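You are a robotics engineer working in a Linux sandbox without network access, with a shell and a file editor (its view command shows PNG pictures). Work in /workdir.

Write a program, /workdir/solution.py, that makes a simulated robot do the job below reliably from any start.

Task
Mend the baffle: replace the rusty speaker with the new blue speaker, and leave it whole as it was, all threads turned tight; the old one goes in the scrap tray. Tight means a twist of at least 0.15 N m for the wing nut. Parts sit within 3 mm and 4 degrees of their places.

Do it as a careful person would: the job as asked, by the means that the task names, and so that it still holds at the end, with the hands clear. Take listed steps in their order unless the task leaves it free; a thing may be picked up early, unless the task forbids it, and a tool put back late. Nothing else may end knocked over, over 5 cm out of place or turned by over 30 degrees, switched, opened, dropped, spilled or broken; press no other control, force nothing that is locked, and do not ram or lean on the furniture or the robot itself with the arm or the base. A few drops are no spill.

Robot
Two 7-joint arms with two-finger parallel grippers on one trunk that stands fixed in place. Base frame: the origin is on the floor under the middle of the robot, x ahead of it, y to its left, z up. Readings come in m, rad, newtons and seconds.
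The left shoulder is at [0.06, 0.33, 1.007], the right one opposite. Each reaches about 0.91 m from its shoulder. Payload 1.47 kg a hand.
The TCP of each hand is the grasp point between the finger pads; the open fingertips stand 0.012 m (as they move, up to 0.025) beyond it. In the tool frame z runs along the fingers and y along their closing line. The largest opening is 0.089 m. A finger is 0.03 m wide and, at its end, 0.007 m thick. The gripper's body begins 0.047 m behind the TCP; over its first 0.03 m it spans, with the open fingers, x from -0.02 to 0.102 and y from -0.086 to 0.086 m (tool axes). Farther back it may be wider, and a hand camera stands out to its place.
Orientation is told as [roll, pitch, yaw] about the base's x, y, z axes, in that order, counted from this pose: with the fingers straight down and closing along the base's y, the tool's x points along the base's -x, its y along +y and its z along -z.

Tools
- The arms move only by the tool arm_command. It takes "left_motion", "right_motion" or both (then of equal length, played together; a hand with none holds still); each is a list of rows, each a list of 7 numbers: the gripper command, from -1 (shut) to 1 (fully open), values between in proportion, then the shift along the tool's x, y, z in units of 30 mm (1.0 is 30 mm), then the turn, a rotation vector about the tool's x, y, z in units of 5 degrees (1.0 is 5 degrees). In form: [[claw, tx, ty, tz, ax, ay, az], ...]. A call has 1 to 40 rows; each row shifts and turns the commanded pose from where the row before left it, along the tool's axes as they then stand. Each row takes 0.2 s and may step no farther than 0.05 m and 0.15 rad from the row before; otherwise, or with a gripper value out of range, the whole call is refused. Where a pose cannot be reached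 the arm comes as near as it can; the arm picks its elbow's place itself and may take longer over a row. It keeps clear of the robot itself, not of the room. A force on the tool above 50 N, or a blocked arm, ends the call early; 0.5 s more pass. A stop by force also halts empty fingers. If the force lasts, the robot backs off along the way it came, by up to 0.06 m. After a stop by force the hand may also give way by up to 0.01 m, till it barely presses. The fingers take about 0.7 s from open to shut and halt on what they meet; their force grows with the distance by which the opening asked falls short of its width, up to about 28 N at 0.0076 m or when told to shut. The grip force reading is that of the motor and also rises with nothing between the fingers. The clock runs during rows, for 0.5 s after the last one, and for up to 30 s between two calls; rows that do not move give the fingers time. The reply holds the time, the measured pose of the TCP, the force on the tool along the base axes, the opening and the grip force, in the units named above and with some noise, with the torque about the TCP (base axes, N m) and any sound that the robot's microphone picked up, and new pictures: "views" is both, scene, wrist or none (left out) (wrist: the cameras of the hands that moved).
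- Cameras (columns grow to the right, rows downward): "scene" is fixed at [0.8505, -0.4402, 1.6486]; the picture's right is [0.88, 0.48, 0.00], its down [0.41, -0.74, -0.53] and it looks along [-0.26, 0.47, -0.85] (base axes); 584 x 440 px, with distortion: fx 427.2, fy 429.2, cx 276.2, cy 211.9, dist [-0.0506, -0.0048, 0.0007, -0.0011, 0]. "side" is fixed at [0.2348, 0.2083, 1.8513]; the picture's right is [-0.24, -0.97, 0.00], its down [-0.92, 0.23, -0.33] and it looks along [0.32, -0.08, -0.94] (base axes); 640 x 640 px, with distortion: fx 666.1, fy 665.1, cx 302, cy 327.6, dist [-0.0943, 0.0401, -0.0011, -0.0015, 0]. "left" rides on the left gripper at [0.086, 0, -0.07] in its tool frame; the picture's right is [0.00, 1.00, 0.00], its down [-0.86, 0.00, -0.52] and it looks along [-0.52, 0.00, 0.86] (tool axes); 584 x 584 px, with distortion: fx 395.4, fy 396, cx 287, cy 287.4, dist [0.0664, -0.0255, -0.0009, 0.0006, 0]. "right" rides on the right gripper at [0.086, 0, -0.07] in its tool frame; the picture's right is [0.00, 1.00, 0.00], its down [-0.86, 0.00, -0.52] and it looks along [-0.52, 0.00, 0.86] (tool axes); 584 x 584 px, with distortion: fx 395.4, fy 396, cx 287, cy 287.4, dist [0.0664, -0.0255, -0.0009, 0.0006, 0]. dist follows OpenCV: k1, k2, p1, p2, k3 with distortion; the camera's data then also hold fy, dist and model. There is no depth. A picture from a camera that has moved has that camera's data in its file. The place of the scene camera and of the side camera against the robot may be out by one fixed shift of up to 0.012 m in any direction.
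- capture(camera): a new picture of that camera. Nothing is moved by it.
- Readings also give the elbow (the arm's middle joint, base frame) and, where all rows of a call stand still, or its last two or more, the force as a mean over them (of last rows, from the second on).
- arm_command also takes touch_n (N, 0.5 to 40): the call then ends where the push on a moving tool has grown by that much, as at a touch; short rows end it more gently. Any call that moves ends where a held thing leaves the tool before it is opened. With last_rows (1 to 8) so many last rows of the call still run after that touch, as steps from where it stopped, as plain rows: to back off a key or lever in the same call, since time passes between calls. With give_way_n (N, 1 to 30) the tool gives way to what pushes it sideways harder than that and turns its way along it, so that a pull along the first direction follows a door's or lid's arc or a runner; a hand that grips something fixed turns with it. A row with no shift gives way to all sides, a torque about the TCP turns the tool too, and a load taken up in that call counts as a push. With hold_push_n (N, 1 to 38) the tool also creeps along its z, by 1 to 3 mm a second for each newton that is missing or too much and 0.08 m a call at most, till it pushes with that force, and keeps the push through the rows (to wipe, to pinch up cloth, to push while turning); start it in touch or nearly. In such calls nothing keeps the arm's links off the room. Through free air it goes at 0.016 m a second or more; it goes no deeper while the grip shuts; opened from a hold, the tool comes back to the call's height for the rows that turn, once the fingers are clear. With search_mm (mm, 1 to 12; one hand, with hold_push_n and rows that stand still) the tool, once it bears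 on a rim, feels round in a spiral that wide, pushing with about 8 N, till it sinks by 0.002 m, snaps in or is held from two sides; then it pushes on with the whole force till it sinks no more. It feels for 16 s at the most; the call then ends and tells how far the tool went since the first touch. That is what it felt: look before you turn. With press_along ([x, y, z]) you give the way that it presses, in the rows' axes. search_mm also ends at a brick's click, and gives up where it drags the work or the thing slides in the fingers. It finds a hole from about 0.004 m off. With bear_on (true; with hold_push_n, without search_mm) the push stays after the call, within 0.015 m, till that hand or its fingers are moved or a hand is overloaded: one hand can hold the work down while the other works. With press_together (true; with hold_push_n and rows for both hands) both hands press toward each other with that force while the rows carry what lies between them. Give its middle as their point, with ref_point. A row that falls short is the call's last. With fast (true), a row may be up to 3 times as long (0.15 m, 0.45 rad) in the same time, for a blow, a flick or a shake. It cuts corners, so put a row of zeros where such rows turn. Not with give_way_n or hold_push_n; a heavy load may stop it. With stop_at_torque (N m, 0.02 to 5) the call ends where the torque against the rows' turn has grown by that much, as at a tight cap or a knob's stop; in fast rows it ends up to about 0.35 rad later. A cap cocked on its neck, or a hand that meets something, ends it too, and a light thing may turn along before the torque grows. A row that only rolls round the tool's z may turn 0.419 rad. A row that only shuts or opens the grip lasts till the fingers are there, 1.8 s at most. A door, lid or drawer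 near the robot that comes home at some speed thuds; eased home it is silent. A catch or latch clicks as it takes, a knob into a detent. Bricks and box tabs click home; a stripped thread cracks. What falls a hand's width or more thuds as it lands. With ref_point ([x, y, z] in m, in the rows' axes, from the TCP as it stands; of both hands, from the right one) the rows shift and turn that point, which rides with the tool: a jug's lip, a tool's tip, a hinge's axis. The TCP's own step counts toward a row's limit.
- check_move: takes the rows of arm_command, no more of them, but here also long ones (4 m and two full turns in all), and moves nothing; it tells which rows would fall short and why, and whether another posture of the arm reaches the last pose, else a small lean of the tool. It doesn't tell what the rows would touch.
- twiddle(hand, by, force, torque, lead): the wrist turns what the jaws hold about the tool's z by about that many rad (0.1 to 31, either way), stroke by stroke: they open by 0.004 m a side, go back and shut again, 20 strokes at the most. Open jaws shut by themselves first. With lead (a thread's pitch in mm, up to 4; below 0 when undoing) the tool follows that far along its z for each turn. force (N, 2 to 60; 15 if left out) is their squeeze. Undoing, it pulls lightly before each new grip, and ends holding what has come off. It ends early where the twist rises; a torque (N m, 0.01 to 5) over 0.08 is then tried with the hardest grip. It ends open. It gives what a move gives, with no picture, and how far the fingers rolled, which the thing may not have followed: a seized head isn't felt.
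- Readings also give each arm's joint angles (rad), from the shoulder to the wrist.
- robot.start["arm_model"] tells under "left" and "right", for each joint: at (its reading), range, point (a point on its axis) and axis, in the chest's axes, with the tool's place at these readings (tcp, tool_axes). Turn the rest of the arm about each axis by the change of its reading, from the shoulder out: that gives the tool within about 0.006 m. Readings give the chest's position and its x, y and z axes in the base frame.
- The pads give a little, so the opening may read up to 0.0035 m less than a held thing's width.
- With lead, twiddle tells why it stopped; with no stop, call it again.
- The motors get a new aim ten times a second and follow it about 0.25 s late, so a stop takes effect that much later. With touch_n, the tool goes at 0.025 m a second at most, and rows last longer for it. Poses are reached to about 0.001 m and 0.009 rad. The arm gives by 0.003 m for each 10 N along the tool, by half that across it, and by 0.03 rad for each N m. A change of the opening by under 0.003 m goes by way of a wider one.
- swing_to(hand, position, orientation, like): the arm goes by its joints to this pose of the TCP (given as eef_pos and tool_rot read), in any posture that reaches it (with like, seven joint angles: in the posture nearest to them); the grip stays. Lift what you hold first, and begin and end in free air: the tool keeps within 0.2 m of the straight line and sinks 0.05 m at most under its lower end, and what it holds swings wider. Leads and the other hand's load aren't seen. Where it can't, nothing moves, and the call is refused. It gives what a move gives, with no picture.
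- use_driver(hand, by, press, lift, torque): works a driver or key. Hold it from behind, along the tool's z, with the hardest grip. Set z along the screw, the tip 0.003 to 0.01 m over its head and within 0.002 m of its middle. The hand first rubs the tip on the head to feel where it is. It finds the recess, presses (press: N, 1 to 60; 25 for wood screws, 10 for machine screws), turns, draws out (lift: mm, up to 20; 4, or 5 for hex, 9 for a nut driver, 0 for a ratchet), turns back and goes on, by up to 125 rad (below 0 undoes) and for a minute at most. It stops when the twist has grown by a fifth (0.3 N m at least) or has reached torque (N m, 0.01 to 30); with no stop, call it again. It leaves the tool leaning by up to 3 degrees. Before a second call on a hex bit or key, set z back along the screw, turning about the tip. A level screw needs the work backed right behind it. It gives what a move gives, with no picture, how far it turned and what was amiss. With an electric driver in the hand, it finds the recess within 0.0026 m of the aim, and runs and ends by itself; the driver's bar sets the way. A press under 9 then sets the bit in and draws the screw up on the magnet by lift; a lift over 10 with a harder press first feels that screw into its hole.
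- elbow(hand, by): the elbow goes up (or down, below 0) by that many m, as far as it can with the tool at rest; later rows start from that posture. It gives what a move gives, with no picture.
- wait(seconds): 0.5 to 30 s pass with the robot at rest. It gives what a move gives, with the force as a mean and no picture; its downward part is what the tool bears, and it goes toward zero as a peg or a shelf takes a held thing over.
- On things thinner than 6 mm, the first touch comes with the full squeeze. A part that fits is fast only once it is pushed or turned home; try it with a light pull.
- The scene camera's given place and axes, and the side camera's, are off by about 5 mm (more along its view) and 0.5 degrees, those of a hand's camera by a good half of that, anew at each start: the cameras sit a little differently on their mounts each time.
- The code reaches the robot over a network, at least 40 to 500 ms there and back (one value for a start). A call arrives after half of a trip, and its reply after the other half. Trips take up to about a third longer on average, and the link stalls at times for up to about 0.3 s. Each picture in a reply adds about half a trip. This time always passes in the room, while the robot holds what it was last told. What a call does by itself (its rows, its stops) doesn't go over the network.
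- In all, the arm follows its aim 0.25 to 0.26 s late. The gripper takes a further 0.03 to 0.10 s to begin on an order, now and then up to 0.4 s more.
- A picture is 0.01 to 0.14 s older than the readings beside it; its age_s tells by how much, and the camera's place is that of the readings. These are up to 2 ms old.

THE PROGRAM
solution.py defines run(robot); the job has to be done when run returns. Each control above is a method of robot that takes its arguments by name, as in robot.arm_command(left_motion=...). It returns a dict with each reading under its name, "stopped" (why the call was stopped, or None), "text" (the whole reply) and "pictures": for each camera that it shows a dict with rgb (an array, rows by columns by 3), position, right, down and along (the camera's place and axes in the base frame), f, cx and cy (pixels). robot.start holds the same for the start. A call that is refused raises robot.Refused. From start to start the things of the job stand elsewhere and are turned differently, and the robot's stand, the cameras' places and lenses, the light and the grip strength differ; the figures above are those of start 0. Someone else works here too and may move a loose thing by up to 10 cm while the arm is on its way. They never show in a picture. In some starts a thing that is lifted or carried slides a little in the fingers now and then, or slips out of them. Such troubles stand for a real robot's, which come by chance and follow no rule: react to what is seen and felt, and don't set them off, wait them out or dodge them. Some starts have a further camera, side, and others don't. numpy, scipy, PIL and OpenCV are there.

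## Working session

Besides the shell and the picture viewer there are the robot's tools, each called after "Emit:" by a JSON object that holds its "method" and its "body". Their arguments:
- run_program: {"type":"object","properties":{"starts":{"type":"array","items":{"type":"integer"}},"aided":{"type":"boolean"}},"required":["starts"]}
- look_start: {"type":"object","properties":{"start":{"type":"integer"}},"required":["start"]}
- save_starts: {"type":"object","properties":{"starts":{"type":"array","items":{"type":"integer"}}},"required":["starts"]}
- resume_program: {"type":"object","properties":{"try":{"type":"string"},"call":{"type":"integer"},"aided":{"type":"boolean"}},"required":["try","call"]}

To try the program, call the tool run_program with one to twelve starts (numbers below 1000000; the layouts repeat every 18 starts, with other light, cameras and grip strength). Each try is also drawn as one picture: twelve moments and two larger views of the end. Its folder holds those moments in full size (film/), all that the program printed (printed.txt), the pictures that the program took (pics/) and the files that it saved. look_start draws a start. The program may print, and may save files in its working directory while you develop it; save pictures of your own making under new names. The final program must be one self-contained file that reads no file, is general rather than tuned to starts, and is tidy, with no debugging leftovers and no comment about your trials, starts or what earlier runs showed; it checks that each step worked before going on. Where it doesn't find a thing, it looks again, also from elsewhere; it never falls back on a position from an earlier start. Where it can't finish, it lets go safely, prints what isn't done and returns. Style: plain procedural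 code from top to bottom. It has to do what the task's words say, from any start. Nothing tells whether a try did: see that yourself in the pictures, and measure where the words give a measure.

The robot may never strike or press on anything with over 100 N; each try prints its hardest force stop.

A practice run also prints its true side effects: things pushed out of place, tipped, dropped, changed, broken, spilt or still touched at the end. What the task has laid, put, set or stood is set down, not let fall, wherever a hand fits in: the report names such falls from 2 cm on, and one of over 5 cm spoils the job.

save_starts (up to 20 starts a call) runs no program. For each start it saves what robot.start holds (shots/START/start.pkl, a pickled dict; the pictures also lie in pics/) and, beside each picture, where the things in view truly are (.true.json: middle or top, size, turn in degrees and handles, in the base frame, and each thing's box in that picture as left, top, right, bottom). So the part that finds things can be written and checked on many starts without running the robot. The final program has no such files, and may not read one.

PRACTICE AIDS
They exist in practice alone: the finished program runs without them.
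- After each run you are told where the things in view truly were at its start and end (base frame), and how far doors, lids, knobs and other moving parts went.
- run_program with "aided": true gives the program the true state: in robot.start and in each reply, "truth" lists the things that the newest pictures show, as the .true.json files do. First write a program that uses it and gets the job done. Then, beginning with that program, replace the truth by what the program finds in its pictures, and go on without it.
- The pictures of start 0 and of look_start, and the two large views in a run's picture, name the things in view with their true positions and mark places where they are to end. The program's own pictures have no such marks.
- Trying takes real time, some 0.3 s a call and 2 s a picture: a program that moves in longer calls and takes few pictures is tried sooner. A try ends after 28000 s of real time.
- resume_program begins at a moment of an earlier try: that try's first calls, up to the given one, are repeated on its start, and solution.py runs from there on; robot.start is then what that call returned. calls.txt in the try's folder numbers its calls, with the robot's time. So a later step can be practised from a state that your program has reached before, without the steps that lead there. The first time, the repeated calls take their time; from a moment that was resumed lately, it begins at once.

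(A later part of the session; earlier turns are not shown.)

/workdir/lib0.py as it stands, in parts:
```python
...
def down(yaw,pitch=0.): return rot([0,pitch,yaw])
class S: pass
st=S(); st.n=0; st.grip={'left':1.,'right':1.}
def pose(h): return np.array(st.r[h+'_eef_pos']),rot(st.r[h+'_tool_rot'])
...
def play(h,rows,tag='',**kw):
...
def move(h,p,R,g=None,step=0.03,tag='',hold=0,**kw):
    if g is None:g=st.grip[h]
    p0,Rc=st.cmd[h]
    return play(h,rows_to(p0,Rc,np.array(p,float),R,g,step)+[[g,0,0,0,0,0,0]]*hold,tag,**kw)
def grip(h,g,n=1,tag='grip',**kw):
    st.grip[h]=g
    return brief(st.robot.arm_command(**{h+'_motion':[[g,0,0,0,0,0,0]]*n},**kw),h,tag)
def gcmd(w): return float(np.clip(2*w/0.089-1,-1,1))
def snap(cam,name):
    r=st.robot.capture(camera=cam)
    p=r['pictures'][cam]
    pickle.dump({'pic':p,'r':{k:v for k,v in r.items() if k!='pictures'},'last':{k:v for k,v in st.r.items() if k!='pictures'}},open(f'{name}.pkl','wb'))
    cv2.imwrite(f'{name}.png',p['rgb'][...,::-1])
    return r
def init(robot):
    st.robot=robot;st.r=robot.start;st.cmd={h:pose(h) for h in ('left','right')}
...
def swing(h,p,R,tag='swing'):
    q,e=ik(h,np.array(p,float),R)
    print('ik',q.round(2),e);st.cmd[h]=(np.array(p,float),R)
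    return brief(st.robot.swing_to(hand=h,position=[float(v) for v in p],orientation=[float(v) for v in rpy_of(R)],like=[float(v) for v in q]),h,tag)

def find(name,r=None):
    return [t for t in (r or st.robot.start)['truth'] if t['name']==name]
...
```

Emit:
{"method": "run_program", "body": {"starts": [0,3,15,1,6], "aided": true}}

```text
start 0: the program ran to its end; ended at 82 s after 21 calls; force stops 0; side effects: none; picture: runs/004_start0/film.png
truly, at the start (base frame, m): baffle board middle [0.621, 0.197, 0.764], turned -103.0 degrees; blue speaker middle [0.645, 0.507, 0.78], turned -34.0 degrees; clamp ring middle [0.621, 0.197, 0.783], turned -103.0 degrees; wing nut middle [0.674, 0.114, 0.782], turned -103.0 degrees; wing nut middle [0.704, 0.249, 0.782], turned -103.0 degrees; wing nut middle [0.569, 0.28, 0.782], turned -103.0 degrees; wing nut middle [0.538, 0.145, 0.782], turned -103.0 degrees; rusty speaker middle [0.621, 0.197, 0.804], turned -103.0 degrees; scrap top [0.625, -0.173, 0.744], turned -64.0 degrees; scrap tray middle [0.625, -0.173, 0.755], turned -64.0 degrees
truly, at the end (base frame, m): baffle board middle [0.621, 0.197, 0.764], turned -103.0 degrees; blue speaker middle [0.645, 0.507, 0.78], turned -34.0 degrees; clamp ring middle [0.621, 0.197, 0.783], turned -103.0 degrees; wing nut middle [0.673, 0.114, 0.782], turned -103.0 degrees; wing nut middle [0.704, 0.249, 0.782], turned -103.0 degrees; wing nut middle [0.569, 0.279, 0.787], turned 150.0 degrees; wing nut middle [0.538, 0.145, 0.782], turned -103.0 degrees; rusty speaker middle [0.621, 0.197, 0.804], turned -103.0 degrees; scrap top [0.625, -0.173, 0.744], turned -64.0 degrees; leaflet middle [0.91, 0.146, 0.873], turned -94.0 degrees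; scrap tray middle [0.625, -0.173, 0.755], turned -64.0 degrees
[ 0.002 -0.     0.003] F [0.4, 0.1, -0.2] T [0.0, 0.02, 0.0] op 0.0088 gf 0.3 j [ 0.09  0.35  0.01  2.06 -0.01  0.72 -1.69] | []
     wing nut [0.674, 0.114, 0.782] -103.0 0 [0.775, 0.789]
     wing nut [0.704, 0.249, 0.782] -103.0 0 [0.775, 0.789]
     wing nut [0.569, 0.28, 0.784] -116.0 0 [0.777, 0.791]
     wing nut [0.538, 0.145, 0.782] -103.0 0 [0.775, 0.789]
turn t 44.2 p [0.5691, 0.2801, 0.8146] e [0.1 0.3 2.9] er [0.002 0.001 0.   ] F [-0.6, 0.0, 0.5] T [-0.03, 0.03, 0.04] op 0.0088 gf 0.1 j [ 0.1   0.35 -0.    2.06  0.    0.73 -1.7 ] | []
     wing nut [0.674, 0.114, 0.782] -103.0 0 [0.775, 0.789]
     wing nut [0.704, 0.249, 0.782] -103.0 0 [0.775, 0.789]
     wing nut [0.569, 0.28, 0.785] -117.0 0 [0.778, 0.792]
     wing nut [0.538, 0.145, 0.782] -103.0 0 [0.775, 0.789]
turn t 53.4 p [0.5688, 0.2791, 0.816] e [-0.2 -0.7  3.5] er [ 0.004 -0.001 -0.002] F [0.1, 0.0, -0.3] T [0.03, -0.01, -0.01] op 0.0088 gf 0.4 j [ 0.09  0.34  0.01  2.06 -0.01  0.74 -1.69] | []
     wing nut [0.674, 0.114, 0.782] -103.0 0 [0.775, 0.789]
     wing nut [0.704, 0.249, 0.782] -103.0 0 [0.775, 0.789]
     wing nut [0.569, 0.28, 0.786] -118.0 0 [0.779, 0.793]
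     wing nut [0.538, 0.145, 0.782] -103.0 0 [0.775, 0.789]
turn t 62.6 p [0.5695, 0.2812, 0.8184] e [0.5 1.4 5.1] er [0. 0. 0.] F [1.2, -0.3, 1.1] T [-0.01, -0.01, 0.0] op 0.0088 gf 0.4 j [ 0.05  0.34  0.04  2.06 -0.02  0.74 -1.69] | []
     wing nut [0.673, 0.114, 0.782] -103.0 0 [0.775, 0.789]
     wing nut [0.704, 0.249, 0.782] -103.0 0 [0.775, 0.789]
     wing nut [0.569, 0.28, 0.787] -128.0 0 [0.78, 0.794]
     wing nut [0.538, 0.145, 0.782] -103.0 0 [0.775, 0.789]
turn t 72.2 p [0.5691, 0.2795, 0.8185] e [ 0.1 -0.3  4.4] er [ 0.001 -0.003  0.   ] F [-1.1, -1.0, 2.5] T [-0.02, 0.01, -0.01] op 0.0075 gf 0.0 j [ 0.09  0.34  0.01  2.06 -0.01  0.74 -1.69] | []
     wing nut [0.673, 0.114, 0.782] -103.0 0 [0.775, 0.789]
     wing nut [0.704, 0.249, 0.782] -103.0 0 [0.775, 0.789]
     wing nut [0.57, 0.28, 0.787] 25.0 0 [0.78, 0.794]
     wing nut [0.538, 0.145, 0.782] -103.0 0 [0.775, 0.789]
turn t 81.8 p [0.5693, 0.2802, 0.8197] e [0.3 0.4 4.8] er [ 0.006 -0.001  0.002] F [0.0, 0.0, 0.1] T [-0.02, 0.05, -0.01] op 0.0083 gf 0.1 j [ 0.06  0.34  0.04  2.06 -0.03  0.74 -1.68] | []
     wing nut [0.673, 0.114, 0.782] -103.0 0 [0.775, 0.789]
     wing nut [0.704, 0.249, 0.782] -103.0 0 [0.775, 0.789]
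     wing nut [0.569, 0.279, 0.787] 150.0 0 [0.78, 0.794]
     wing nut [0.538, 0.145, 0.782] -103.0 0 [0.775, 0.789]

start 3: the program ran to its end; ended at 20 s after 15 calls; force stops 0; side effects: none; picture: runs/004_start3/film.png
truly, at the start (base frame, m): baffle board middle [0.724, 0.149, 0.764], turned -81.0 degrees; blue speaker middle [0.756, 0.475, 0.78], turned 87.0 degrees; clamp ring middle [0.724, 0.149, 0.783], turned -81.0 degrees; wing nut middle [0.803, 0.092, 0.782], turned -81.0 degrees; wing nut middle [0.781, 0.229, 0.782], turned -81.0 degrees; wing nut middle [0.644, 0.206, 0.782], turned -81.0 degrees; wing nut middle [0.666, 0.069, 0.782], turned -81.0 degrees; rusty speaker middle [0.724, 0.149, 0.804], turned -81.0 degrees; scrap top [0.754, -0.172, 0.744], turned -86.0 degrees; scrap tray middle [0.754, -0.172, 0.755], turned -86.0 degrees
truly, at the end (base frame, m): baffle board middle [0.636, 0.177, 0.764], turned -80.0 degrees; blue speaker middle [0.756, 0.475, 0.78], turned 87.0 degrees; clamp ring middle [0.636, 0.177, 0.783], turned -80.0 degrees; wing nut middle [0.717, 0.121, 0.782], turned -80.0 degrees; wing nut middle [0.692, 0.258, 0.782], turned -80.0 degrees; wing nut middle [0.556, 0.234, 0.782], turned -80.0 degrees; wing nut middle [0.58, 0.097, 0.782], turned -80.0 degrees; rusty speaker middle [0.636, 0.177, 0.804], turned -80.0 degrees; scrap top [0.754, -0.172, 0.744], turned -86.0 degrees; leaflet middle [1.016, 0.075, 0.873], turned -89.0 degrees; scrap tray middle [0.754, -0.172, 0.755], turned -86.0 degrees
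 t 2.3 p [0.3999, -0.2996, 1.0499] e [-0.1  0.4 -0.1] er [0.002 0.    0.   ] F [0.4, -0.2, -0.5] T [0.02, -0.01, 0.02] op 0.0888 gf 0.0 j [ 0.3  -0.48 -0.17  2.25 -0.08  1.36 -2.98] | []
ik [ 0.29  0.63  0.    1.07  0.    1.44 -0.01] 8.060682427953608e-06
swing t 5.8 p [0.6747, 0.1495, 1.0008] e [0.7 0.5 0.8] er [-0.004 -0.001  0.   ] F [0.7, -0.7, 0.1] T [0.01, -0.03, 0.02] op 0.0889 gf 0.0 j [ 0.28  0.63  0.    1.07  0.    1.44 -0.02] | []
 t 7.8 p [0.7232, 0.1481, 0.8996] e [-0.8 -0.9 -0.4] er [-0.003  0.001 -0.002] F [0.1, 0.0, -0.2] T [0.02, -0.02, 0.01] op 0.0889 gf 0.2 j [ 0.27  0.89  0.    0.92  0.    1.33 -0.04] | []
 t 9.4 p [0.723, 0.147, 0.8382] e [-1.  -2.   0.2] er [-0.003 -0.001 -0.002] F [0.0, 0.1, -0.5] T [0.01, 0.0, -0.05] op 0.0889 gf 0.1 j [ 0.27  0.92  0.    1.04  0.    1.18 -0.04] | []
grip t 11.2 p [0.7234, 0.1492, 0.8378] e [-0.6  0.2 -0.2] er [ 0.001 -0.003 -0.001] F [-1.1, 4.0, 0.4] T [-0.32, 0.11, -0.22] op 0.0512 gf 27.7 j [ 0.27  0.92  0.    1.04  0.    1.18 -0.03] | []
 t 13.0 p [0.6954, 0.157, 0.8376] e [ 1.4 -2.  -0.4] er [-0.001 -0.01  -0.004] F [4.6, -2.3, 0.0] T [0.36, -0.19, 0.18] op 0.0512 gf 28.0 j [ 0.26  0.77  0.    1.3  -0.    1.06 -0.04] | []
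 t 14.5 p [0.6659, 0.1668, 0.8377] e [ 1.9 -2.2 -0.3] er [-0.    -0.008 -0.004] F [4.5, -1.3, -0.5] T [-0.17, -0.16, -0.19] op 0.0512 gf 28.2 j [ 0.26  0.66  0.    1.5  -0.    0.98 -0.04] | []
 t 16.0 p [0.6348, 0.1778, 0.8371] e [ 0.8 -1.2 -0.9] er [-0.002 -0.007 -0.001] F [4.4, -1.9, -0.6] T [-0.37, -0.04, -0.17] op 0.0512 gf 28.2 j [ 0.26  0.55  0.    1.68  0.    0.91 -0.04] | []
grip t 18.1 p [0.6347, 0.1778, 0.8372] e [ 0.7 -1.2 -0.8] er [-0.002 -0.007 -0.001] F [-0.2, -0.4, -0.9] T [0.01, -0.04, 0.0] op 0.089 gf 0.0 j [ 0.26  0.55  0.    1.68 -0.    0.91 -0.04] | []
 t 19.6 p [0.6349, 0.1786, 0.9494] e [ 0.9 -0.4 -0.6] er [-0.    -0.001 -0.001] F [-0.5, 0.7, -1.4] T [0.0, 0.01, 0.01] op 0.089 gf 0.0 j [ 0.25  0.44  0.    1.52 -0.    1.19 -0.04] | []
     baffle board [0.636, 0.177, 0.764] -80.0 0 [0.74, 0.789]
     baffle board [0.636, 0.177, 0.764] -80.0 0 [0.74, 0.789]

start 15: the program ran to its end; ended at 22 s after 15 calls; force stops 0; side effects: none; picture: runs/004_start15/film.png
truly, at the start (base frame, m): baffle board middle [0.723, 0.125, 0.764], turned -108.0 degrees; blue speaker middle [0.761, 0.414, 0.78], turned -173.0 degrees; clamp ring middle [0.723, 0.125, 0.783], turned -108.0 degrees; wing nut middle [0.769, 0.038, 0.782], turned -108.0 degrees; wing nut middle [0.81, 0.17, 0.782], turned -108.0 degrees; wing nut middle [0.678, 0.212, 0.782], turned -108.0 degrees; wing nut middle [0.636, 0.08, 0.782], turned -108.0 degrees; rusty speaker middle [0.723, 0.125, 0.804], turned -108.0 degrees; scrap top [0.762, -0.222, 0.744], turned -93.0 degrees; scrap tray middle [0.762, -0.222, 0.755], turned -93.0 degrees
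truly, at the end (base frame, m): baffle board middle [0.638, 0.154, 0.764], turned -108.0 degrees; blue speaker middle [0.761, 0.414, 0.78], turned -173.0 degrees; clamp ring middle [0.638, 0.154, 0.783], turned -108.0 degrees; wing nut middle [0.683, 0.067, 0.782], turned -108.0 degrees; wing nut middle [0.726, 0.199, 0.782], turned -108.0 degrees; wing nut middle [0.594, 0.241, 0.782], turned -108.0 degrees; wing nut middle [0.551, 0.109, 0.782], turned -108.0 degrees; rusty speaker middle [0.638, 0.154, 0.804], turned -108.0 degrees; scrap top [0.762, -0.222, 0.744], turned -93.0 degrees; leaflet middle [1.023, 0.112, 0.873], turned -91.0 degrees; scrap tray middle [0.762, -0.222, 0.755], turned -93.0 degrees
 t 2.0 p [0.3989, -0.3006, 1.0506] e [-1.1 -0.6  0.6] er [ 0.002 -0.004  0.   ] F [0.9, 0.2, 0.7] T [0.0, -0.03, 0.05] op 0.0889 gf 0.1 j [ 1.22 -0.78 -0.79  2.22 -0.52  1.54 -2.52] | []
ik [0.32 0.66 0.   1.01 0.   1.47 0.02] 3.655995063842039e-07
swing t 6.0 p [0.6731, 0.1248, 0.9996] e [ 0.1 -0.2 -0.4] er [ 0.     0.    -0.002] F [0.2, 0.1, -0.3] T [0.02, 0.01, 0.01] op 0.0888 gf 0.0 j [ 0.34  0.66 -0.03  1.01  0.02  1.47  0.01] | []
 t 8.4 p [0.7221, 0.1262, 0.9006] e [-0.9  1.2  0.6] er [ 0.     0.    -0.002] F [0.7, 0.5, 0.2] T [-0.01, -0.03, 0.02] op 0.0888 gf 0.1 j [ 0.31  0.92 -0.03  0.85  0.02  1.36 -0.01] | []
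 t 10.2 p [0.7224, 0.1259, 0.8381] e [-0.6  0.9  0.1] er [ 0.     0.    -0.002] F [-0.3, -0.8, 0.1] T [0.0, 0.01, 0.01] op 0.0888 gf 0.0 j [ 0.31  0.96 -0.02  0.98  0.02  1.21 -0.01] | []
grip t 12.1 p [0.7223, 0.1249, 0.8373] e [-0.7 -0.1 -0.7] er [ 0.001  0.004 -0.002] F [-2.4, 0.2, 0.9] T [0.06, -0.01, 0.19] op 0.0521 gf 27.6 j [ 0.31  0.96 -0.02  0.97  0.02  1.22 -0.01] | []
 t 14.1 p [0.6943, 0.135, 0.8374] e [ 1.3  0.  -0.6] er [ 0.001 -0.003 -0.002] F [4.8, -1.9, 0.9] T [-0.24, -0.3, -0.35] op 0.0521 gf 28.1 j [ 0.31  0.8  -0.02  1.25  0.02  1.09 -0.01] | []
 t 15.7 p [0.6657, 0.1457, 0.8375] e [ 2.7  0.7 -0.5] er [-0.002 -0.006  0.   ] F [4.9, -0.6, -0.2] T [-0.36, -0.02, -0.3] op 0.0521 gf 27.6 j [ 0.31  0.68 -0.02  1.46  0.02  1.   -0.02] | []
 t 17.3 p [0.6367, 0.1544, 0.8375] e [ 3.7 -0.6 -0.5] er [-0.002 -0.009 -0.002] F [7.4, -2.2, 0.6] T [-0.19, -0.18, -0.15] op 0.0521 gf 27.7 j [ 0.32  0.57 -0.02  1.64  0.02  0.92 -0.01] | []
grip t 19.1 p [0.6365, 0.1544, 0.8375] e [ 3.5 -0.6 -0.5] er [-0.001 -0.007 -0.002] F [-0.2, -0.3, 0.6] T [-0.02, -0.01, 0.01] op 0.0885 gf 0.0 j [ 0.32  0.57 -0.02  1.63  0.02  0.93 -0.01] | []
 t 20.7 p [0.6308, 0.1536, 0.95] e [-2.2 -1.4  0. ] er [ 0.003  0.001 -0.001] F [-0.3, 0.2, 0.8] T [-0.01, 0.0, -0.03] op 0.0885 gf 0.0 j [ 0.32  0.45 -0.02  1.49  0.01  1.2  -0.  ] | []
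     baffle board [0.638, 0.154, 0.764] -108.0 0 [0.74, 0.789]
     baffle board [0.638, 0.154, 0.764] -108.0 0 [0.74, 0.789]

start 1: the program ran to its end; ended at 25 s after 15 calls; force stops 0; side effects: none; picture: runs/004_start1/film.png
truly, at the start (base frame, m): baffle board middle [0.694, 0.059, 0.764], turned -92.0 degrees; blue speaker middle [0.637, 0.339, 0.78], turned -88.0 degrees; clamp ring middle [0.694, 0.059, 0.783], turned -92.0 degrees; wing nut middle [0.761, -0.013, 0.782], turned -92.0 degrees; wing nut middle [0.766, 0.125, 0.782], turned -92.0 degrees; wing nut middle [0.628, 0.131, 0.782], turned -92.0 degrees; wing nut middle [0.622, -0.008, 0.782], turned -92.0 degrees; rusty speaker middle [0.694, 0.059, 0.804], turned -92.0 degrees; scrap top [0.659, -0.285, 0.744], turned -91.0 degrees; scrap tray middle [0.659, -0.285, 0.755], turned -91.0 degrees
truly, at the end (base frame, m): baffle board middle [0.606, 0.088, 0.764], turned -93.0 degrees; blue speaker middle [0.637, 0.339, 0.78], turned -88.0 degrees; clamp ring middle [0.606, 0.088, 0.783], turned -93.0 degrees; wing nut middle [0.672, 0.015, 0.782], turned -93.0 degrees; wing nut middle [0.679, 0.154, 0.782], turned -93.0 degrees; wing nut middle [0.54, 0.16, 0.782], turned -93.0 degrees; wing nut middle [0.534, 0.022, 0.782], turned -93.0 degrees; rusty speaker middle [0.606, 0.088, 0.804], turned -93.0 degrees; scrap top [0.659, -0.285, 0.744], turned -91.0 degrees; leaflet middle [0.968, 0.013, 0.873], turned -90.0 degrees; scrap tray middle [0.659, -0.285, 0.755], turned -91.0 degrees
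 t 2.0 p [0.4004, -0.2996, 1.0489] e [ 0.4  0.4 -1.1] er [-0.    -0.003 -0.002] F [-1.2, 0.6, -0.2] T [0.01, -0.03, 0.01] op 0.0887 gf 0.1 j [-1.95  0.76  2.36  2.22 -0.51  1.52 -2.54] | []
ik [0.43 0.65 0.   1.04 0.   1.46 0.13] 2.8984171538170484e-07
swing t 6.3 p [0.6442, 0.0594, 1.0002] e [0.2 0.4 0.2] er [ 0.003  0.001 -0.002] F [0.3, 0.4, 0.2] T [0.0, 0.04, 0.01] op 0.0889 gf 0.1 j [ 0.46  0.65 -0.04  1.03  0.02  1.46  0.12] | []
 t 8.8 p [0.6927, 0.058, 0.8979] e [-1.3 -1.  -2.1] er [ 0.003  0.003 -0.004] F [0.3, -0.3, 0.3] T [-0.01, 0.0, -0.03] op 0.0889 gf 0.0 j [ 0.42  0.9  -0.03  0.9   0.03  1.34  0.09] | []
 t 11.1 p [0.6947, 0.0577, 0.8385] e [ 0.7 -1.3  0.5] er [ 0.003  0.001 -0.004] F [0.0, 0.8, 0.4] T [0.01, 0.0, -0.03] op 0.0889 gf 0.1 j [ 0.42  0.94 -0.03  1.    0.02  1.2   0.09] | []
grip t 13.1 p [0.6945, 0.0588, 0.8384] e [ 0.5 -0.2  0.4] er [ 0.003 -0.004 -0.003] F [3.3, 1.1, 0.7] T [-0.03, -0.09, 0.18] op 0.0522 gf 27.6 j [ 0.42  0.93 -0.03  1.02  0.02  1.19  0.09] | []
 t 15.6 p [0.6669, 0.0685, 0.8384] e [ 2.9 -0.5  0.4] er [-0.001 -0.012 -0.003] F [7.6, -1.7, -0.5] T [-0.14, 0.0, -0.12] op 0.0522 gf 27.7 j [ 0.43  0.78 -0.03  1.28  0.02  1.06  0.1 ] | []
 t 17.3 p [0.6363, 0.0787, 0.8384] e [ 2.3 -0.3  0.4] er [-0.001 -0.01  -0.001] F [7.4, -0.6, 0.0] T [-0.57, 0.02, -0.08] op 0.0522 gf 27.6 j [ 0.44  0.66 -0.03  1.49  0.02  0.98  0.1 ] | []
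 t 19.1 p [0.6056, 0.088, 0.8383] e [ 1.6 -1.   0.3] er [-0.001 -0.01  -0.002] F [6.4, -1.3, -1.0] T [-0.38, -0.05, -0.06] op 0.0522 gf 27.5 j [ 0.44  0.55 -0.03  1.67  0.02  0.91  0.11] | []
grip t 21.5 p [0.6052, 0.088, 0.8383] e [ 1.2 -1.   0.3] er [ 0.001 -0.01  -0.001] F [-0.4, 0.7, 0.1] T [-0.04, 0.03, 0.03] op 0.0888 gf 0.1 j [ 0.44  0.55 -0.03  1.66  0.02  0.92  0.11] | []
 t 23.4 p [0.604, 0.0896, 0.9505] e [-0.   0.6  0.5] er [-0.003 -0.001  0.   ] F [-0.5, -0.6, 0.7] T [0.03, 0.02, 0.01] op 0.0888 gf 0.1 j [ 0.44  0.44 -0.02  1.51  0.01  1.19  0.11] | []
     baffle board [0.606, 0.088, 0.764] -93.0 0 [0.74, 0.789]
     baffle board [0.606, 0.088, 0.764] -93.0 0 [0.74, 0.789]

start 6: the program ran to its end; ended at 22 s after 15 calls; force stops 0; side effects: none; picture: runs/004_start6/film.png
truly, at the start (base frame, m): baffle board middle [0.706, 0.104, 0.764], turned -93.0 degrees; blue speaker middle [0.704, 0.474, 0.78], turned -157.0 degrees; clamp ring middle [0.706, 0.104, 0.783], turned -93.0 degrees; wing nut middle [0.772, 0.031, 0.782], turned -93.0 degrees; wing nut middle [0.779, 0.17, 0.782], turned -93.0 degrees; wing nut middle [0.64, 0.177, 0.782], turned -93.0 degrees; wing nut middle [0.633, 0.038, 0.782], turned -93.0 degrees; rusty speaker middle [0.706, 0.104, 0.804], turned -93.0 degrees; scrap top [0.671, -0.234, 0.744], turned -88.0 degrees; scrap tray middle [0.671, -0.234, 0.755], turned -88.0 degrees
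truly, at the end (base frame, m): baffle board middle [0.619, 0.132, 0.764], turned -94.0 degrees; blue speaker middle [0.704, 0.474, 0.78], turned -157.0 degrees; clamp ring middle [0.619, 0.132, 0.783], turned -94.0 degrees; wing nut middle [0.684, 0.058, 0.782], turned -94.0 degrees; wing nut middle [0.693, 0.197, 0.782], turned -94.0 degrees; wing nut middle [0.555, 0.206, 0.782], turned -94.0 degrees; wing nut middle [0.546, 0.068, 0.782], turned -94.0 degrees; rusty speaker middle [0.619, 0.132, 0.804], turned -94.0 degrees; scrap top [0.671, -0.234, 0.744], turned -88.0 degrees; leaflet middle [0.99, 0.056, 0.873], turned -95.0 degrees; scrap tray middle [0.671, -0.234, 0.755], turned -88.0 degrees
 t 1.9 p [0.3999, -0.3002, 1.05] e [-0.1 -0.2 -0. ] er [0.002 0.    0.   ] F [-0.7, -0.2, -0.4] T [0.0, 0.04, 0.01] op 0.0889 gf 0.1 j [ 1.17 -0.74 -0.77  2.22 -0.49  1.51 -2.56] | []
ik [0.36 0.61 0.   1.09 0.   1.44 0.06] 7.0316362486056946e-06
swing t 5.7 p [0.6559, 0.1041, 0.9992] e [-0.1  0.1 -0.8] er [-0.002  0.001  0.001] F [-0.2, 0.4, 0.5] T [0.01, 0.0, -0.03] op 0.089 gf 0.2 j [ 0.36  0.61  0.    1.1  -0.    1.43  0.06] | []
 t 8.0 p [0.7063, 0.1039, 0.9013] e [ 0.3 -0.1  1.3] er [-0.003 -0.001 -0.001] F [0.8, 0.0, 0.3] T [0.01, 0.0, -0.02] op 0.089 gf 0.1 j [ 0.33  0.87  0.    0.95 -0.    1.32  0.04] | []
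 t 9.9 p [0.7063, 0.1025, 0.8384] e [ 0.3 -1.5  0.4] er [-0.003 -0.001 -0.001] F [0.3, 0.6, 1.7] T [0.0, -0.01, -0.03] op 0.089 gf 0.0 j [ 0.34  0.91  0.    1.06 -0.    1.17  0.04] | []
grip t 11.8 p [0.7065, 0.1039, 0.8383] e [ 0.5 -0.1  0.3] er [-0.003 -0.001 -0.001] F [-2.2, 2.3, 1.0] T [0.15, -0.12, -0.03] op 0.052 gf 26.0 j [ 0.33  0.91  0.    1.06 -0.    1.17  0.04] | []
 t 14.0 p [0.6779, 0.1121, 0.8382] e [ 1.9 -1.9  0.2] er [-0.003 -0.01  -0.001] F [6.7, -2.3, 0.1] T [-0.16, -0.17, -0.14] op 0.052 gf 25.9 j [ 0.34  0.76  0.    1.32 -0.    1.05  0.04] | []
 t 15.6 p [0.6476, 0.1226, 0.8383] e [ 1.6 -1.4  0.3] er [-0.005 -0.009 -0.001] F [6.4, -2.2, 0.8] T [-0.08, -0.25, -0.14] op 0.0516 gf 26.4 j [ 0.33  0.64  0.01  1.52 -0.    0.97  0.04] | []
 t 17.2 p [0.6188, 0.1322, 0.838] e [ 2.8 -1.8 -0. ] er [-0.003 -0.01  -0.001] F [6.1, -1.6, 0.1] T [-0.38, -0.01, -0.21] op 0.0516 gf 26.5 j [ 0.33  0.54  0.01  1.69 -0.    0.9   0.04] | []
grip t 19.0 p [0.6188, 0.1321, 0.838] e [ 2.8 -1.9 -0. ] er [-0.001 -0.01   0.003] F [-0.8, 0.7, 0.6] T [0.0, -0.01, -0.02] op 0.0884 gf 0.0 j [ 0.34  0.54  0.01  1.69 -0.01  0.91  0.05] | []
 t 20.6 p [0.6146, 0.1343, 0.949] e [-1.4  0.3 -1. ] er [-0.003 -0.001  0.003] F [-0.4, -0.5, -0.9] T [0.01, 0.0, 0.02] op 0.0884 gf 0.1 j [ 0.33  0.41  0.01  1.55 -0.    1.18  0.04] | []
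     baffle board [0.619, 0.132, 0.764] -94.0 0 [0.74, 0.789]
     baffle board [0.619, 0.132, 0.764] -94.0 0 [0.74, 0.789]
```

```bash
cd /workdir; for R in $(ls -d runs/* | tail -5); do ls -la --time-style=full-iso $R/solution.py $R/printed.txt | awk '{print $7,$9}'; done;  cat runs/*4_start0/printed.txt runs/*_start3/printed.txt | cut -c1-330
```

```text
18:59:30.969445803 runs/004_start0/printed.txt
18:57:14.317631956 runs/004_start0/solution.py
18:58:31.013443290 runs/004_start1/printed.txt
18:57:43.273482830 runs/004_start1/solution.py
18:57:59.033441950 runs/004_start15/printed.txt
18:57:13.381440037 runs/004_start15/solution.py
18:57:56.841441858 runs/004_start3/printed.txt
18:57:13.550696947 runs/004_start3/solution.py
18:57:57.601441890 runs/004_start6/printed.txt
18:57:14.518438771 runs/004_start6/solution.py
ik [ 0.1   0.21  0.    1.98 -0.    0.95 -1.7 ] 2.4556234816776016e-06
swing t 2.0 p [0.5697, 0.2798, 0.9] e [0.7 0.  0. ] er [0.001 0.005 0.004] F [1.2, -1.0, -0.7] T [0.03, -0.01, -0.01] op 0.0888 gf 0.1 j [ 0.11  0.21 -0.01  1.98  0.    0.96 -1.7 ] | []
 t 3.2 p [0.5691, 0.2806, 0.8299] e [ 0.1  0.8 -0.1] er [-0.003 -0.002  0.002] F [0.2, -0.4, 0.8] T [-0.01, 0.03, -0.01] op 0.0318 gf 0.0 j [ 0.1   0.32 -0.01  2.06  0.    0.76 -1.7 ] | []
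 t 4.0 p [0.5692, 0.2803, 0.809] e [0.2 0.5 0.5] er [-0.003 -0.002  0.002] F [0.6, 0.0, 1.0] T [-0.02, -0.02, -0.02] op 0.0318 gf 0.0 j [ 0.1   0.36 -0.    2.07  0.    0.71 -1.7 ] | []
grip t 5.2 p [0.5687, 0.2804, 0.8085] e [-0.3  0.6  0. ] er [-0.002 -0.002  0.002] F [0.6, -0.6, 0.2] T [-0.01, 0.01, 0.01] op 0.0074 gf 0.1 j [ 0.1   0.36 -0.    2.07  0.    0.71 -1.7 ] | []
turn t 15.0 p [0.5692, 0.2798, 0.8101] e [0.2 0.  0.8] er [-0.003  0.004 -0.001] F [0.4, -0.3, -1.0] T [-0.01, 0.01, 0.02] op 0.0081 gf 0.0 j [ 0.06  0.36  0.04  2.06 -0.02  0.72 -1.69] | []
     wing nut [0.674, 0.114, 0.782] -103.0 0 [0.775, 0.789]
     wing nut [0.704, 0.249, 0.782] -103.0 0 [0.775, 0.789]
     wing nut [0.569, 0.28, 0.783] -115.0 0 [0.776, 0.79]
     wing nut [0.538, 0.145, 0.782] -103.0 0 [0.775, 0.789]
turn t 25.0 p [0.5687, 0.2796, 0.8114] e [-0.3 -0.2  1.3] er [0.    0.    0.002] F [-0.1, -0.5, -0.6] T [-0.02, 0.01, 0.03] op 0.0088 gf 0.2 j [ 0.07  0.35  0.03  2.07 -0.01  0.72 -1.69] | []
     wing nut [0.674, 0.114, 0.782] -103.0 0 [0.775, 0.789]
     wing nut [0.704, 0.249, 0.782] -103.0 0 [0.775, 0.789]
     wing nut [0.569, 0.28, 0.783] -114.0 0 [0.776, 0.79]
     wing nut [0.538, 0.145, 0.782] -103.0 0 [0.775, 0.789]
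turn t 35.0 p [0.5692, 0.2797, 0.8124] e [ 0.2 -0.1  1.5] er [ 0.002 -0.     0.003] F [0.4, 0.1, -0.2] T [0.0, 0.02, 0.0] op 0.0088 gf 0.3 j [ 0.09  0.35  0.01  2.06 -0.01  0.72 -1.69] | []
     wing nut [0.674, 0.114, 0.782] -103.0 0 [0.775, 0.789]
     wing nut [0.704, 0.249, 0.782] -103.0 0 [0.775, 0.789]
     wing nut [0.569, 0.28, 0.784] -116.0 0 [0.777, 0.791]
     wing nut [0.538, 0.145, 0.782] -103.0 0 [0.775, 0.789]
turn t 44.2 p [0.5691, 0.2801, 0.8146] e [0.1 0.3 2.9] er [0.002 0.001 0.   ] F [-0.6, 0.0, 0.5] T [-0.03, 0.03, 0.04] op 0.0088 gf 0.1 j [ 0.1   0.35 -0.    2.06  0.    0.73 -1.7 ] | []
     wing nut [0.674, 0.114, 0.782] -103.0 0 [0.775, 0.789]
     wing nut [0.704, 0.249, 0.782] -103.0 0 [0.775, 0.789]
     wing nut [0.569, 0.28, 0.785] -117.0 0 [0.778, 0.792]
     wing nut [0.538, 0.145, 0.782] -103.0 0 [0.775, 0.789]
turn t 53.4 p [0.5688, 0.2791, 0.816] e [-0.2 -0.7  3.5] er [ 0.004 -0.001 -0.002] F [0.1, 0.0, -0.3] T [0.03, -0.01, -0.01] op 0.0088 gf 0.4 j [ 0.09  0.34  0.01  2.06 -0.01  0.74 -1.69] | []
     wing nut [0.674, 0.114, 0.782] -103.0 0 [0.775, 0.789]
     wing nut [0.704, 0.249, 0.782] -103.0 0 [0.775, 0.789]
     wing nut [0.569, 0.28, 0.786] -118.0 0 [0.779, 0.793]
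     wing nut [0.538, 0.145, 0.782] -103.0 0 [0.775, 0.789]
turn t 62.6 p [0.5695, 0.2812, 0.8184] e [0.5 1.4 5.1] er [0. 0. 0.] F [1.2, -0.3, 1.1] T [-0.01, -0.01, 0.0] op 0.0088 gf 0.4 j [ 0.05  0.34  0.04  2.06 -0.02  0.74 -1.69] | []
     wing nut [0.673, 0.114, 0.782] -103.0 0 [0.775, 0.789]
     wing nut [0.704, 0.249, 0.782] -103.0 0 [0.775, 0.789]
     wing nut [0.569, 0.28, 0.787] -128.0 0 [0.78, 0.794]
     wing nut [0.538, 0.145, 0.782] -103.0 0 [0.775, 0.789]
turn t 72.2 p [0.5691, 0.2795, 0.8185] e [ 0.1 -0.3  4.4] er [ 0.001 -0.003  0.   ] F [-1.1, -1.0, 2.5] T [-0.02, 0.01, -0.01] op 0.0075 gf 0.0 j [ 0.09  0.34  0.01  2.06 -0.01  0.74 -1.69] | []
     wing nut [0.673, 0.114, 0.782] -103.0 0 [0.775, 0.789]
     wing nut [0.704, 0.249, 0.782] -103.0 0 [0.775, 0.789]
     wing nut [0.57, 0.28, 0.787] 25.0 0 [0.78, 0.794]
     wing nut [0.538, 0.145, 0.782] -103.0 0 [0.775, 0.789]
turn t 81.8 p [0.5693, 0.2802, 0.8197] e [0.3 0.4 4.8] er [ 0.006 -0.001  0.002] F [0.0, 0.0, 0.1] T [-0.02, 0.05, -0.01] op 0.0083 gf 0.1 j [ 0.06  0.34  0.04  2.06 -0.03  0.74 -1.68] | []
     wing nut [0.673, 0.114, 0.782] -103.0 0 [0.775, 0.789]
     wing nut [0.704, 0.249, 0.782] -103.0 0 [0.775, 0.789]
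     wing nut [0.569, 0.279, 0.787] 150.0 0 [0.78, 0.794]
     wing nut [0.538, 0.145, 0.782] -103.0 0 [0.775, 0.789]
 t 2.3 p [0.3999, -0.2996, 1.0499] e [-0.1  0.4 -0.1] er [0.002 0.    0.   ] F [0.4, -0.2, -0.5] T [0.02, -0.01, 0.02] op 0.0888 gf 0.0 j [ 0.3  -0.48 -0.17  2.25 -0.08  1.36 -2.98] | []
ik [ 0.29  0.63  0.    1.07  0.    1.44 -0.01] 8.060682427953608e-06
swing t 5.8 p [0.6747, 0.1495, 1.0008] e [0.7 0.5 0.8] er [-0.004 -0.001  0.   ] F [0.7, -0.7, 0.1] T [0.01, -0.03, 0.02] op 0.0889 gf 0.0 j [ 0.28  0.63  0.    1.07  0.    1.44 -0.02] | []
 t 7.8 p [0.7232, 0.1481, 0.8996] e [-0.8 -0.9 -0.4] er [-0.003  0.001 -0.002] F [0.1, 0.0, -0.2] T [0.02, -0.02, 0.01] op 0.0889 gf 0.2 j [ 0.27  0.89  0.    0.92  0.    1.33 -0.04] | []
 t 9.4 p [0.723, 0.147, 0.8382] e [-1.  -2.   0.2] er [-0.003 -0.001 -0.002] F [0.0, 0.1, -0.5] T [0.01, 0.0, -0.05] op 0.0889 gf 0.1 j [ 0.27  0.92  0.    1.04  0.    1.18 -0.04] | []
grip t 11.2 p [0.7234, 0.1492, 0.8378] e [-0.6  0.2 -0.2] er [ 0.001 -0.003 -0.001] F [-1.1, 4.0, 0.4] T [-0.32, 0.11, -0.22] op 0.0512 gf 27.7 j [ 0.27  0.92  0.    1.04  0.    1.18 -0.03] | []
 t 13.0 p [0.6954, 0.157, 0.8376] e [ 1.4 -2.  -0.4] er [-0.001 -0.01  -0.004] F [4.6, -2.3, 0.0] T [0.36, -0.19, 0.18] op 0.0512 gf 28.0 j [ 0.26  0.77  0.    1.3  -0.    1.06 -0.04] | []
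 t 14.5 p [0.6659, 0.1668, 0.8377] e [ 1.9 -2.2 -0.3] er [-0.    -0.008 -0.004] F [4.5, -1.3, -0.5] T [-0.17, -0.16, -0.19] op 0.0512 gf 28.2 j [ 0.26  0.66  0.    1.5  -0.    0.98 -0.04] | []
 t 16.0 p [0.6348, 0.1778, 0.8371] e [ 0.8 -1.2 -0.9] er [-0.002 -0.007 -0.001] F [4.4, -1.9, -0.6] T [-0.37, -0.04, -0.17] op 0.0512 gf 28.2 j [ 0.26  0.55  0.    1.68  0.    0.91 -0.04] | []
grip t 18.1 p [0.6347, 0.1778, 0.8372] e [ 0.7 -1.2 -0.8] er [-0.002 -0.007 -0.001] F [-0.2, -0.4, -0.9] T [0.01, -0.04, 0.0] op 0.089 gf 0.0 j [ 0.26  0.55  0.    1.68 -0.    0.91 -0.04] | []
 t 19.6 p [0.6349, 0.1786, 0.9494] e [ 0.9 -0.4 -0.6] er [-0.    -0.001 -0.001] F [-0.5, 0.7, -1.4] T [0.0, 0.01, 0.01] op 0.089 gf 0.0 j [ 0.25  0.44  0.    1.52 -0.    1.19 -0.04] | []
     baffle board [0.636, 0.177, 0.764] -80.0 0 [0.74, 0.789]
     baffle board [0.636, 0.177, 0.764] -80.0 0 [0.74, 0.789]
```

```bash
cd /workdir; python3 - <<'E'
s=open('lib0.py').read()
s=s.replace("class S: pass","_log=open('log.txt','w')\ndef print(*a):\n    _log.write(' '.join(str(x) for x in a)+'\\n');_log.flush()\nclass S: pass")
s+='''
def nuts_true():
    ns=np.array([t['centre'][:2] for t in find('wing nut')])
    b=find('baffle board')[0];c=np.array(b['centre'][:2]);y=np.radians(b['yaw'])
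    return ns,c,y
def shownut(r,n):
    for t in r['truth']:
        if t['name']=='wing nut' and np.linalg.norm(np.array(t['centre'][:2])-n)<0.04:
            print('    nut',t['centre'],t['yaw'],t['tilt'],t['foot_top_z']);return t
'''
open('lib0.py','w').write(s)
E
cat > body.py <<'E'
A=np.pi/7/np.radians(5)
def half(gs,go,sg,dz):
    e=0.0001/0.03
    return [[gs,0,0,-dz/7/0.03,0,0,sg*A]]*7+[[go,0,0,e,0,0,0]]+[[go,0,0,0,0,0,-sg*A]]*7+[[gs,0,0,-e,0,0,0]]
def run(robot):
    init(robot);h='left'
    ns,c,y=nuts_true()
    n=ns[np.argmin(np.linalg.norm(ns-[0.06,0.33],axis=1))]
    Y=down(y+np.pi)
    gs,go=gcmd(0.008),gcmd(0.034)
    swing(h,[*n,0.9],Y)
    if c[1]>0.19:
        for i in range(4): play(h,half(gs,go,-1,0.0004)*2,'air',fast=True)
        for i in range(4): play(h,half(gs,go,-1,0.0)*2,'air0',fast=True)
        for i in range(3): play(h,half(gs,gs,-1,0.0)*2,'air00',fast=True)
        for i in range(6): play(h,[[gs,0,0,-0.0008/7/0.03,0,0,0]]*7,'up')
        for i in range(6): play(h,[[gs,0,0,0.0008/7/0.03,0,0,0]]*7,'dn',fast=True)
        return
    move(h,[*n,0.83],Y,g=go)
    move(h,[*n,0.812],Y)
    grip(h,gs)
    move(h,[*n,0.80],Y,touch_n=2,step=0.002,tag='hub')
    z=pose(h)[0][2]
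    move(h,[*n,z+0.0015],Y)
    z+=0.0015
    for i in range(11):
        ez=pose(h)[0][2]-z
        st.cmd[h]=(np.array([*n,z]),Y)
        rows=half(gs,go,-1,0.0004)*2
        if abs(ez)>0.0007: rows[0]=[gs,0,0,rows[0][3]+0.6*ez/0.03,0,0,-A]
        play(h,rows,'turn%d'%i,fast=True);z+=0.0008
        if i%3==1:shownut(snap(h,'c%d'%i),n)
    st.cmd[h]=pose(h)
    move(h,[*n,0.805],Y,touch_n=2,step=0.002,tag='hub')
    z=pose(h)[0][2]+0.001
    for i in range(18):
        move(h,[*n,z],Y)
        grip(h,gcmd(0.0))
        play(h,[[-1,0,0,-0.0004/7/0.03,0,0,-A]]*7,'clamped',fast=True);z+=0.0004
        r=play(h,[[-1,0,0,-0.002/0.03,0,0,0]]+[[-1,0,0,0,0,0,0]]*2,'pull')
        t=shownut(snap(h,'e%02d'%i),n)
        if t and t['foot_top_z'][0]>0.7895:break
        play(h,[[-1,0,0,0.002/0.03,0,0,0],[go,0,0,0,0,0,0]]+[[go,0,0,0,0,0,A]]*7,'back',fast=True)
    play(h,[[-1,0,0,-0.5,0,0,0]]*2,'lift')
    shownut(snap(h,'f'),n)
E
cat lib0.py body.py > solution.py
```

```text
(no output)
```

Emit:
{"method": "run_program", "body": {"starts": [0,9,4], "aided": true}}

```text
start 0: the program ran to its end; ended at 112 s after 24 calls; force stops 0; side effects: none; picture: runs/005_start0/film.png
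truly, at the start (base frame, m): baffle board middle [0.621, 0.197, 0.764], turned -103.0 degrees; blue speaker middle [0.645, 0.507, 0.78], turned -34.0 degrees; clamp ring middle [0.621, 0.197, 0.783], turned -103.0 degrees; wing nut middle [0.674, 0.114, 0.782], turned -103.0 degrees; wing nut middle [0.704, 0.249, 0.782], turned -103.0 degrees; wing nut middle [0.569, 0.28, 0.782], turned -103.0 degrees; wing nut middle [0.538, 0.145, 0.782], turned -103.0 degrees; rusty speaker middle [0.621, 0.197, 0.804], turned -103.0 degrees; scrap top [0.625, -0.173, 0.744], turned -64.0 degrees; scrap tray middle [0.625, -0.173, 0.755], turned -64.0 degrees
truly, at the end (base frame, m): baffle board middle [0.621, 0.197, 0.764], turned -103.0 degrees; blue speaker middle [0.645, 0.507, 0.78], turned -34.0 degrees; clamp ring middle [0.621, 0.197, 0.783], turned -103.0 degrees; wing nut middle [0.674, 0.114, 0.782], turned -103.0 degrees; wing nut middle [0.704, 0.249, 0.782], turned -103.0 degrees; wing nut middle [0.569, 0.28, 0.782], turned -103.0 degrees; wing nut middle [0.538, 0.145, 0.782], turned -103.0 degrees; rusty speaker middle [0.621, 0.197, 0.804], turned -103.0 degrees; scrap top [0.625, -0.173, 0.744], turned -64.0 degrees; leaflet middle [0.91, 0.146, 0.873], turned -94.0 degrees; scrap tray middle [0.625, -0.173, 0.755], turned -64.0 degrees

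start 9: the program ran to its end; ended at 245 s after 132 calls; force stops 0; side effects: none; picture: runs/005_start9/film.png
truly, at the start (base frame, m): baffle board middle [0.626, 0.154, 0.764], turned -92.0 degrees; blue speaker middle [0.701, 0.422, 0.78], turned 168.0 degrees; clamp ring middle [0.626, 0.154, 0.783], turned -92.0 degrees; wing nut middle [0.693, 0.083, 0.782], turned -92.0 degrees; wing nut middle [0.697, 0.222, 0.782], turned -92.0 degrees; wing nut middle [0.558, 0.226, 0.782], turned -92.0 degrees; wing nut middle [0.554, 0.087, 0.782], turned -92.0 degrees; rusty speaker middle [0.626, 0.154, 0.804], turned -92.0 degrees; scrap top [0.671, -0.145, 0.744], turned -93.0 degrees; scrap tray middle [0.671, -0.145, 0.755], turned -93.0 degrees
truly, at the end (base frame, m): baffle board middle [0.625, 0.154, 0.764], turned -92.0 degrees; blue speaker middle [0.701, 0.422, 0.78], turned 168.0 degrees; clamp ring middle [0.625, 0.154, 0.783], turned -92.0 degrees; wing nut middle [0.693, 0.083, 0.782], turned -92.0 degrees; wing nut middle [0.696, 0.222, 0.782], turned -92.0 degrees; wing nut middle [0.558, 0.225, 0.787], turned -101.0 degrees; wing nut middle [0.554, 0.087, 0.782], turned -92.0 degrees; rusty speaker middle [0.625, 0.154, 0.804], turned -92.0 degrees; scrap top [0.671, -0.145, 0.744], turned -93.0 degrees; scrap tray middle [0.671, -0.145, 0.755], turned -93.0 degrees; leaflet middle [0.919, 0.159, 0.873], turned -92.0 degrees

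start 4: the program ran to its end; ended at 266 s after 132 calls; force stops 0; side effects: none; picture: runs/005_start4/film.png
truly, at the start (base frame, m): baffle board middle [0.638, 0.089, 0.764], turned -82.0 degrees; blue speaker middle [0.679, 0.391, 0.78], turned -85.0 degrees; clamp ring middle [0.638, 0.089, 0.783], turned -82.0 degrees; wing nut middle [0.716, 0.03, 0.782], turned -82.0 degrees; wing nut middle [0.698, 0.167, 0.782], turned -82.0 degrees; wing nut middle [0.561, 0.149, 0.782], turned -82.0 degrees; wing nut middle [0.579, 0.012, 0.782], turned -82.0 degrees; rusty speaker middle [0.638, 0.089, 0.804], turned -82.0 degrees; scrap top [0.625, -0.247, 0.744], turned -83.0 degrees; scrap tray middle [0.625, -0.247, 0.755], turned -83.0 degrees
truly, at the end (base frame, m): baffle board middle [0.638, 0.089, 0.764], turned -82.0 degrees; blue speaker middle [0.679, 0.391, 0.78], turned -85.0 degrees; clamp ring middle [0.638, 0.089, 0.783], turned -82.0 degrees; wing nut middle [0.716, 0.03, 0.782], turned -82.0 degrees; wing nut middle [0.698, 0.167, 0.782], turned -82.0 degrees; wing nut middle [0.561, 0.149, 0.787], turned -97.0 degrees; wing nut middle [0.579, 0.011, 0.782], turned -82.0 degrees; rusty speaker middle [0.638, 0.089, 0.804], turned -82.0 degrees; scrap top [0.625, -0.247, 0.744], turned -83.0 degrees; leaflet middle [0.914, 0.099, 0.873], turned -92.0 degrees; scrap tray middle [0.625, -0.247, 0.755], turned -83.0 degrees
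```

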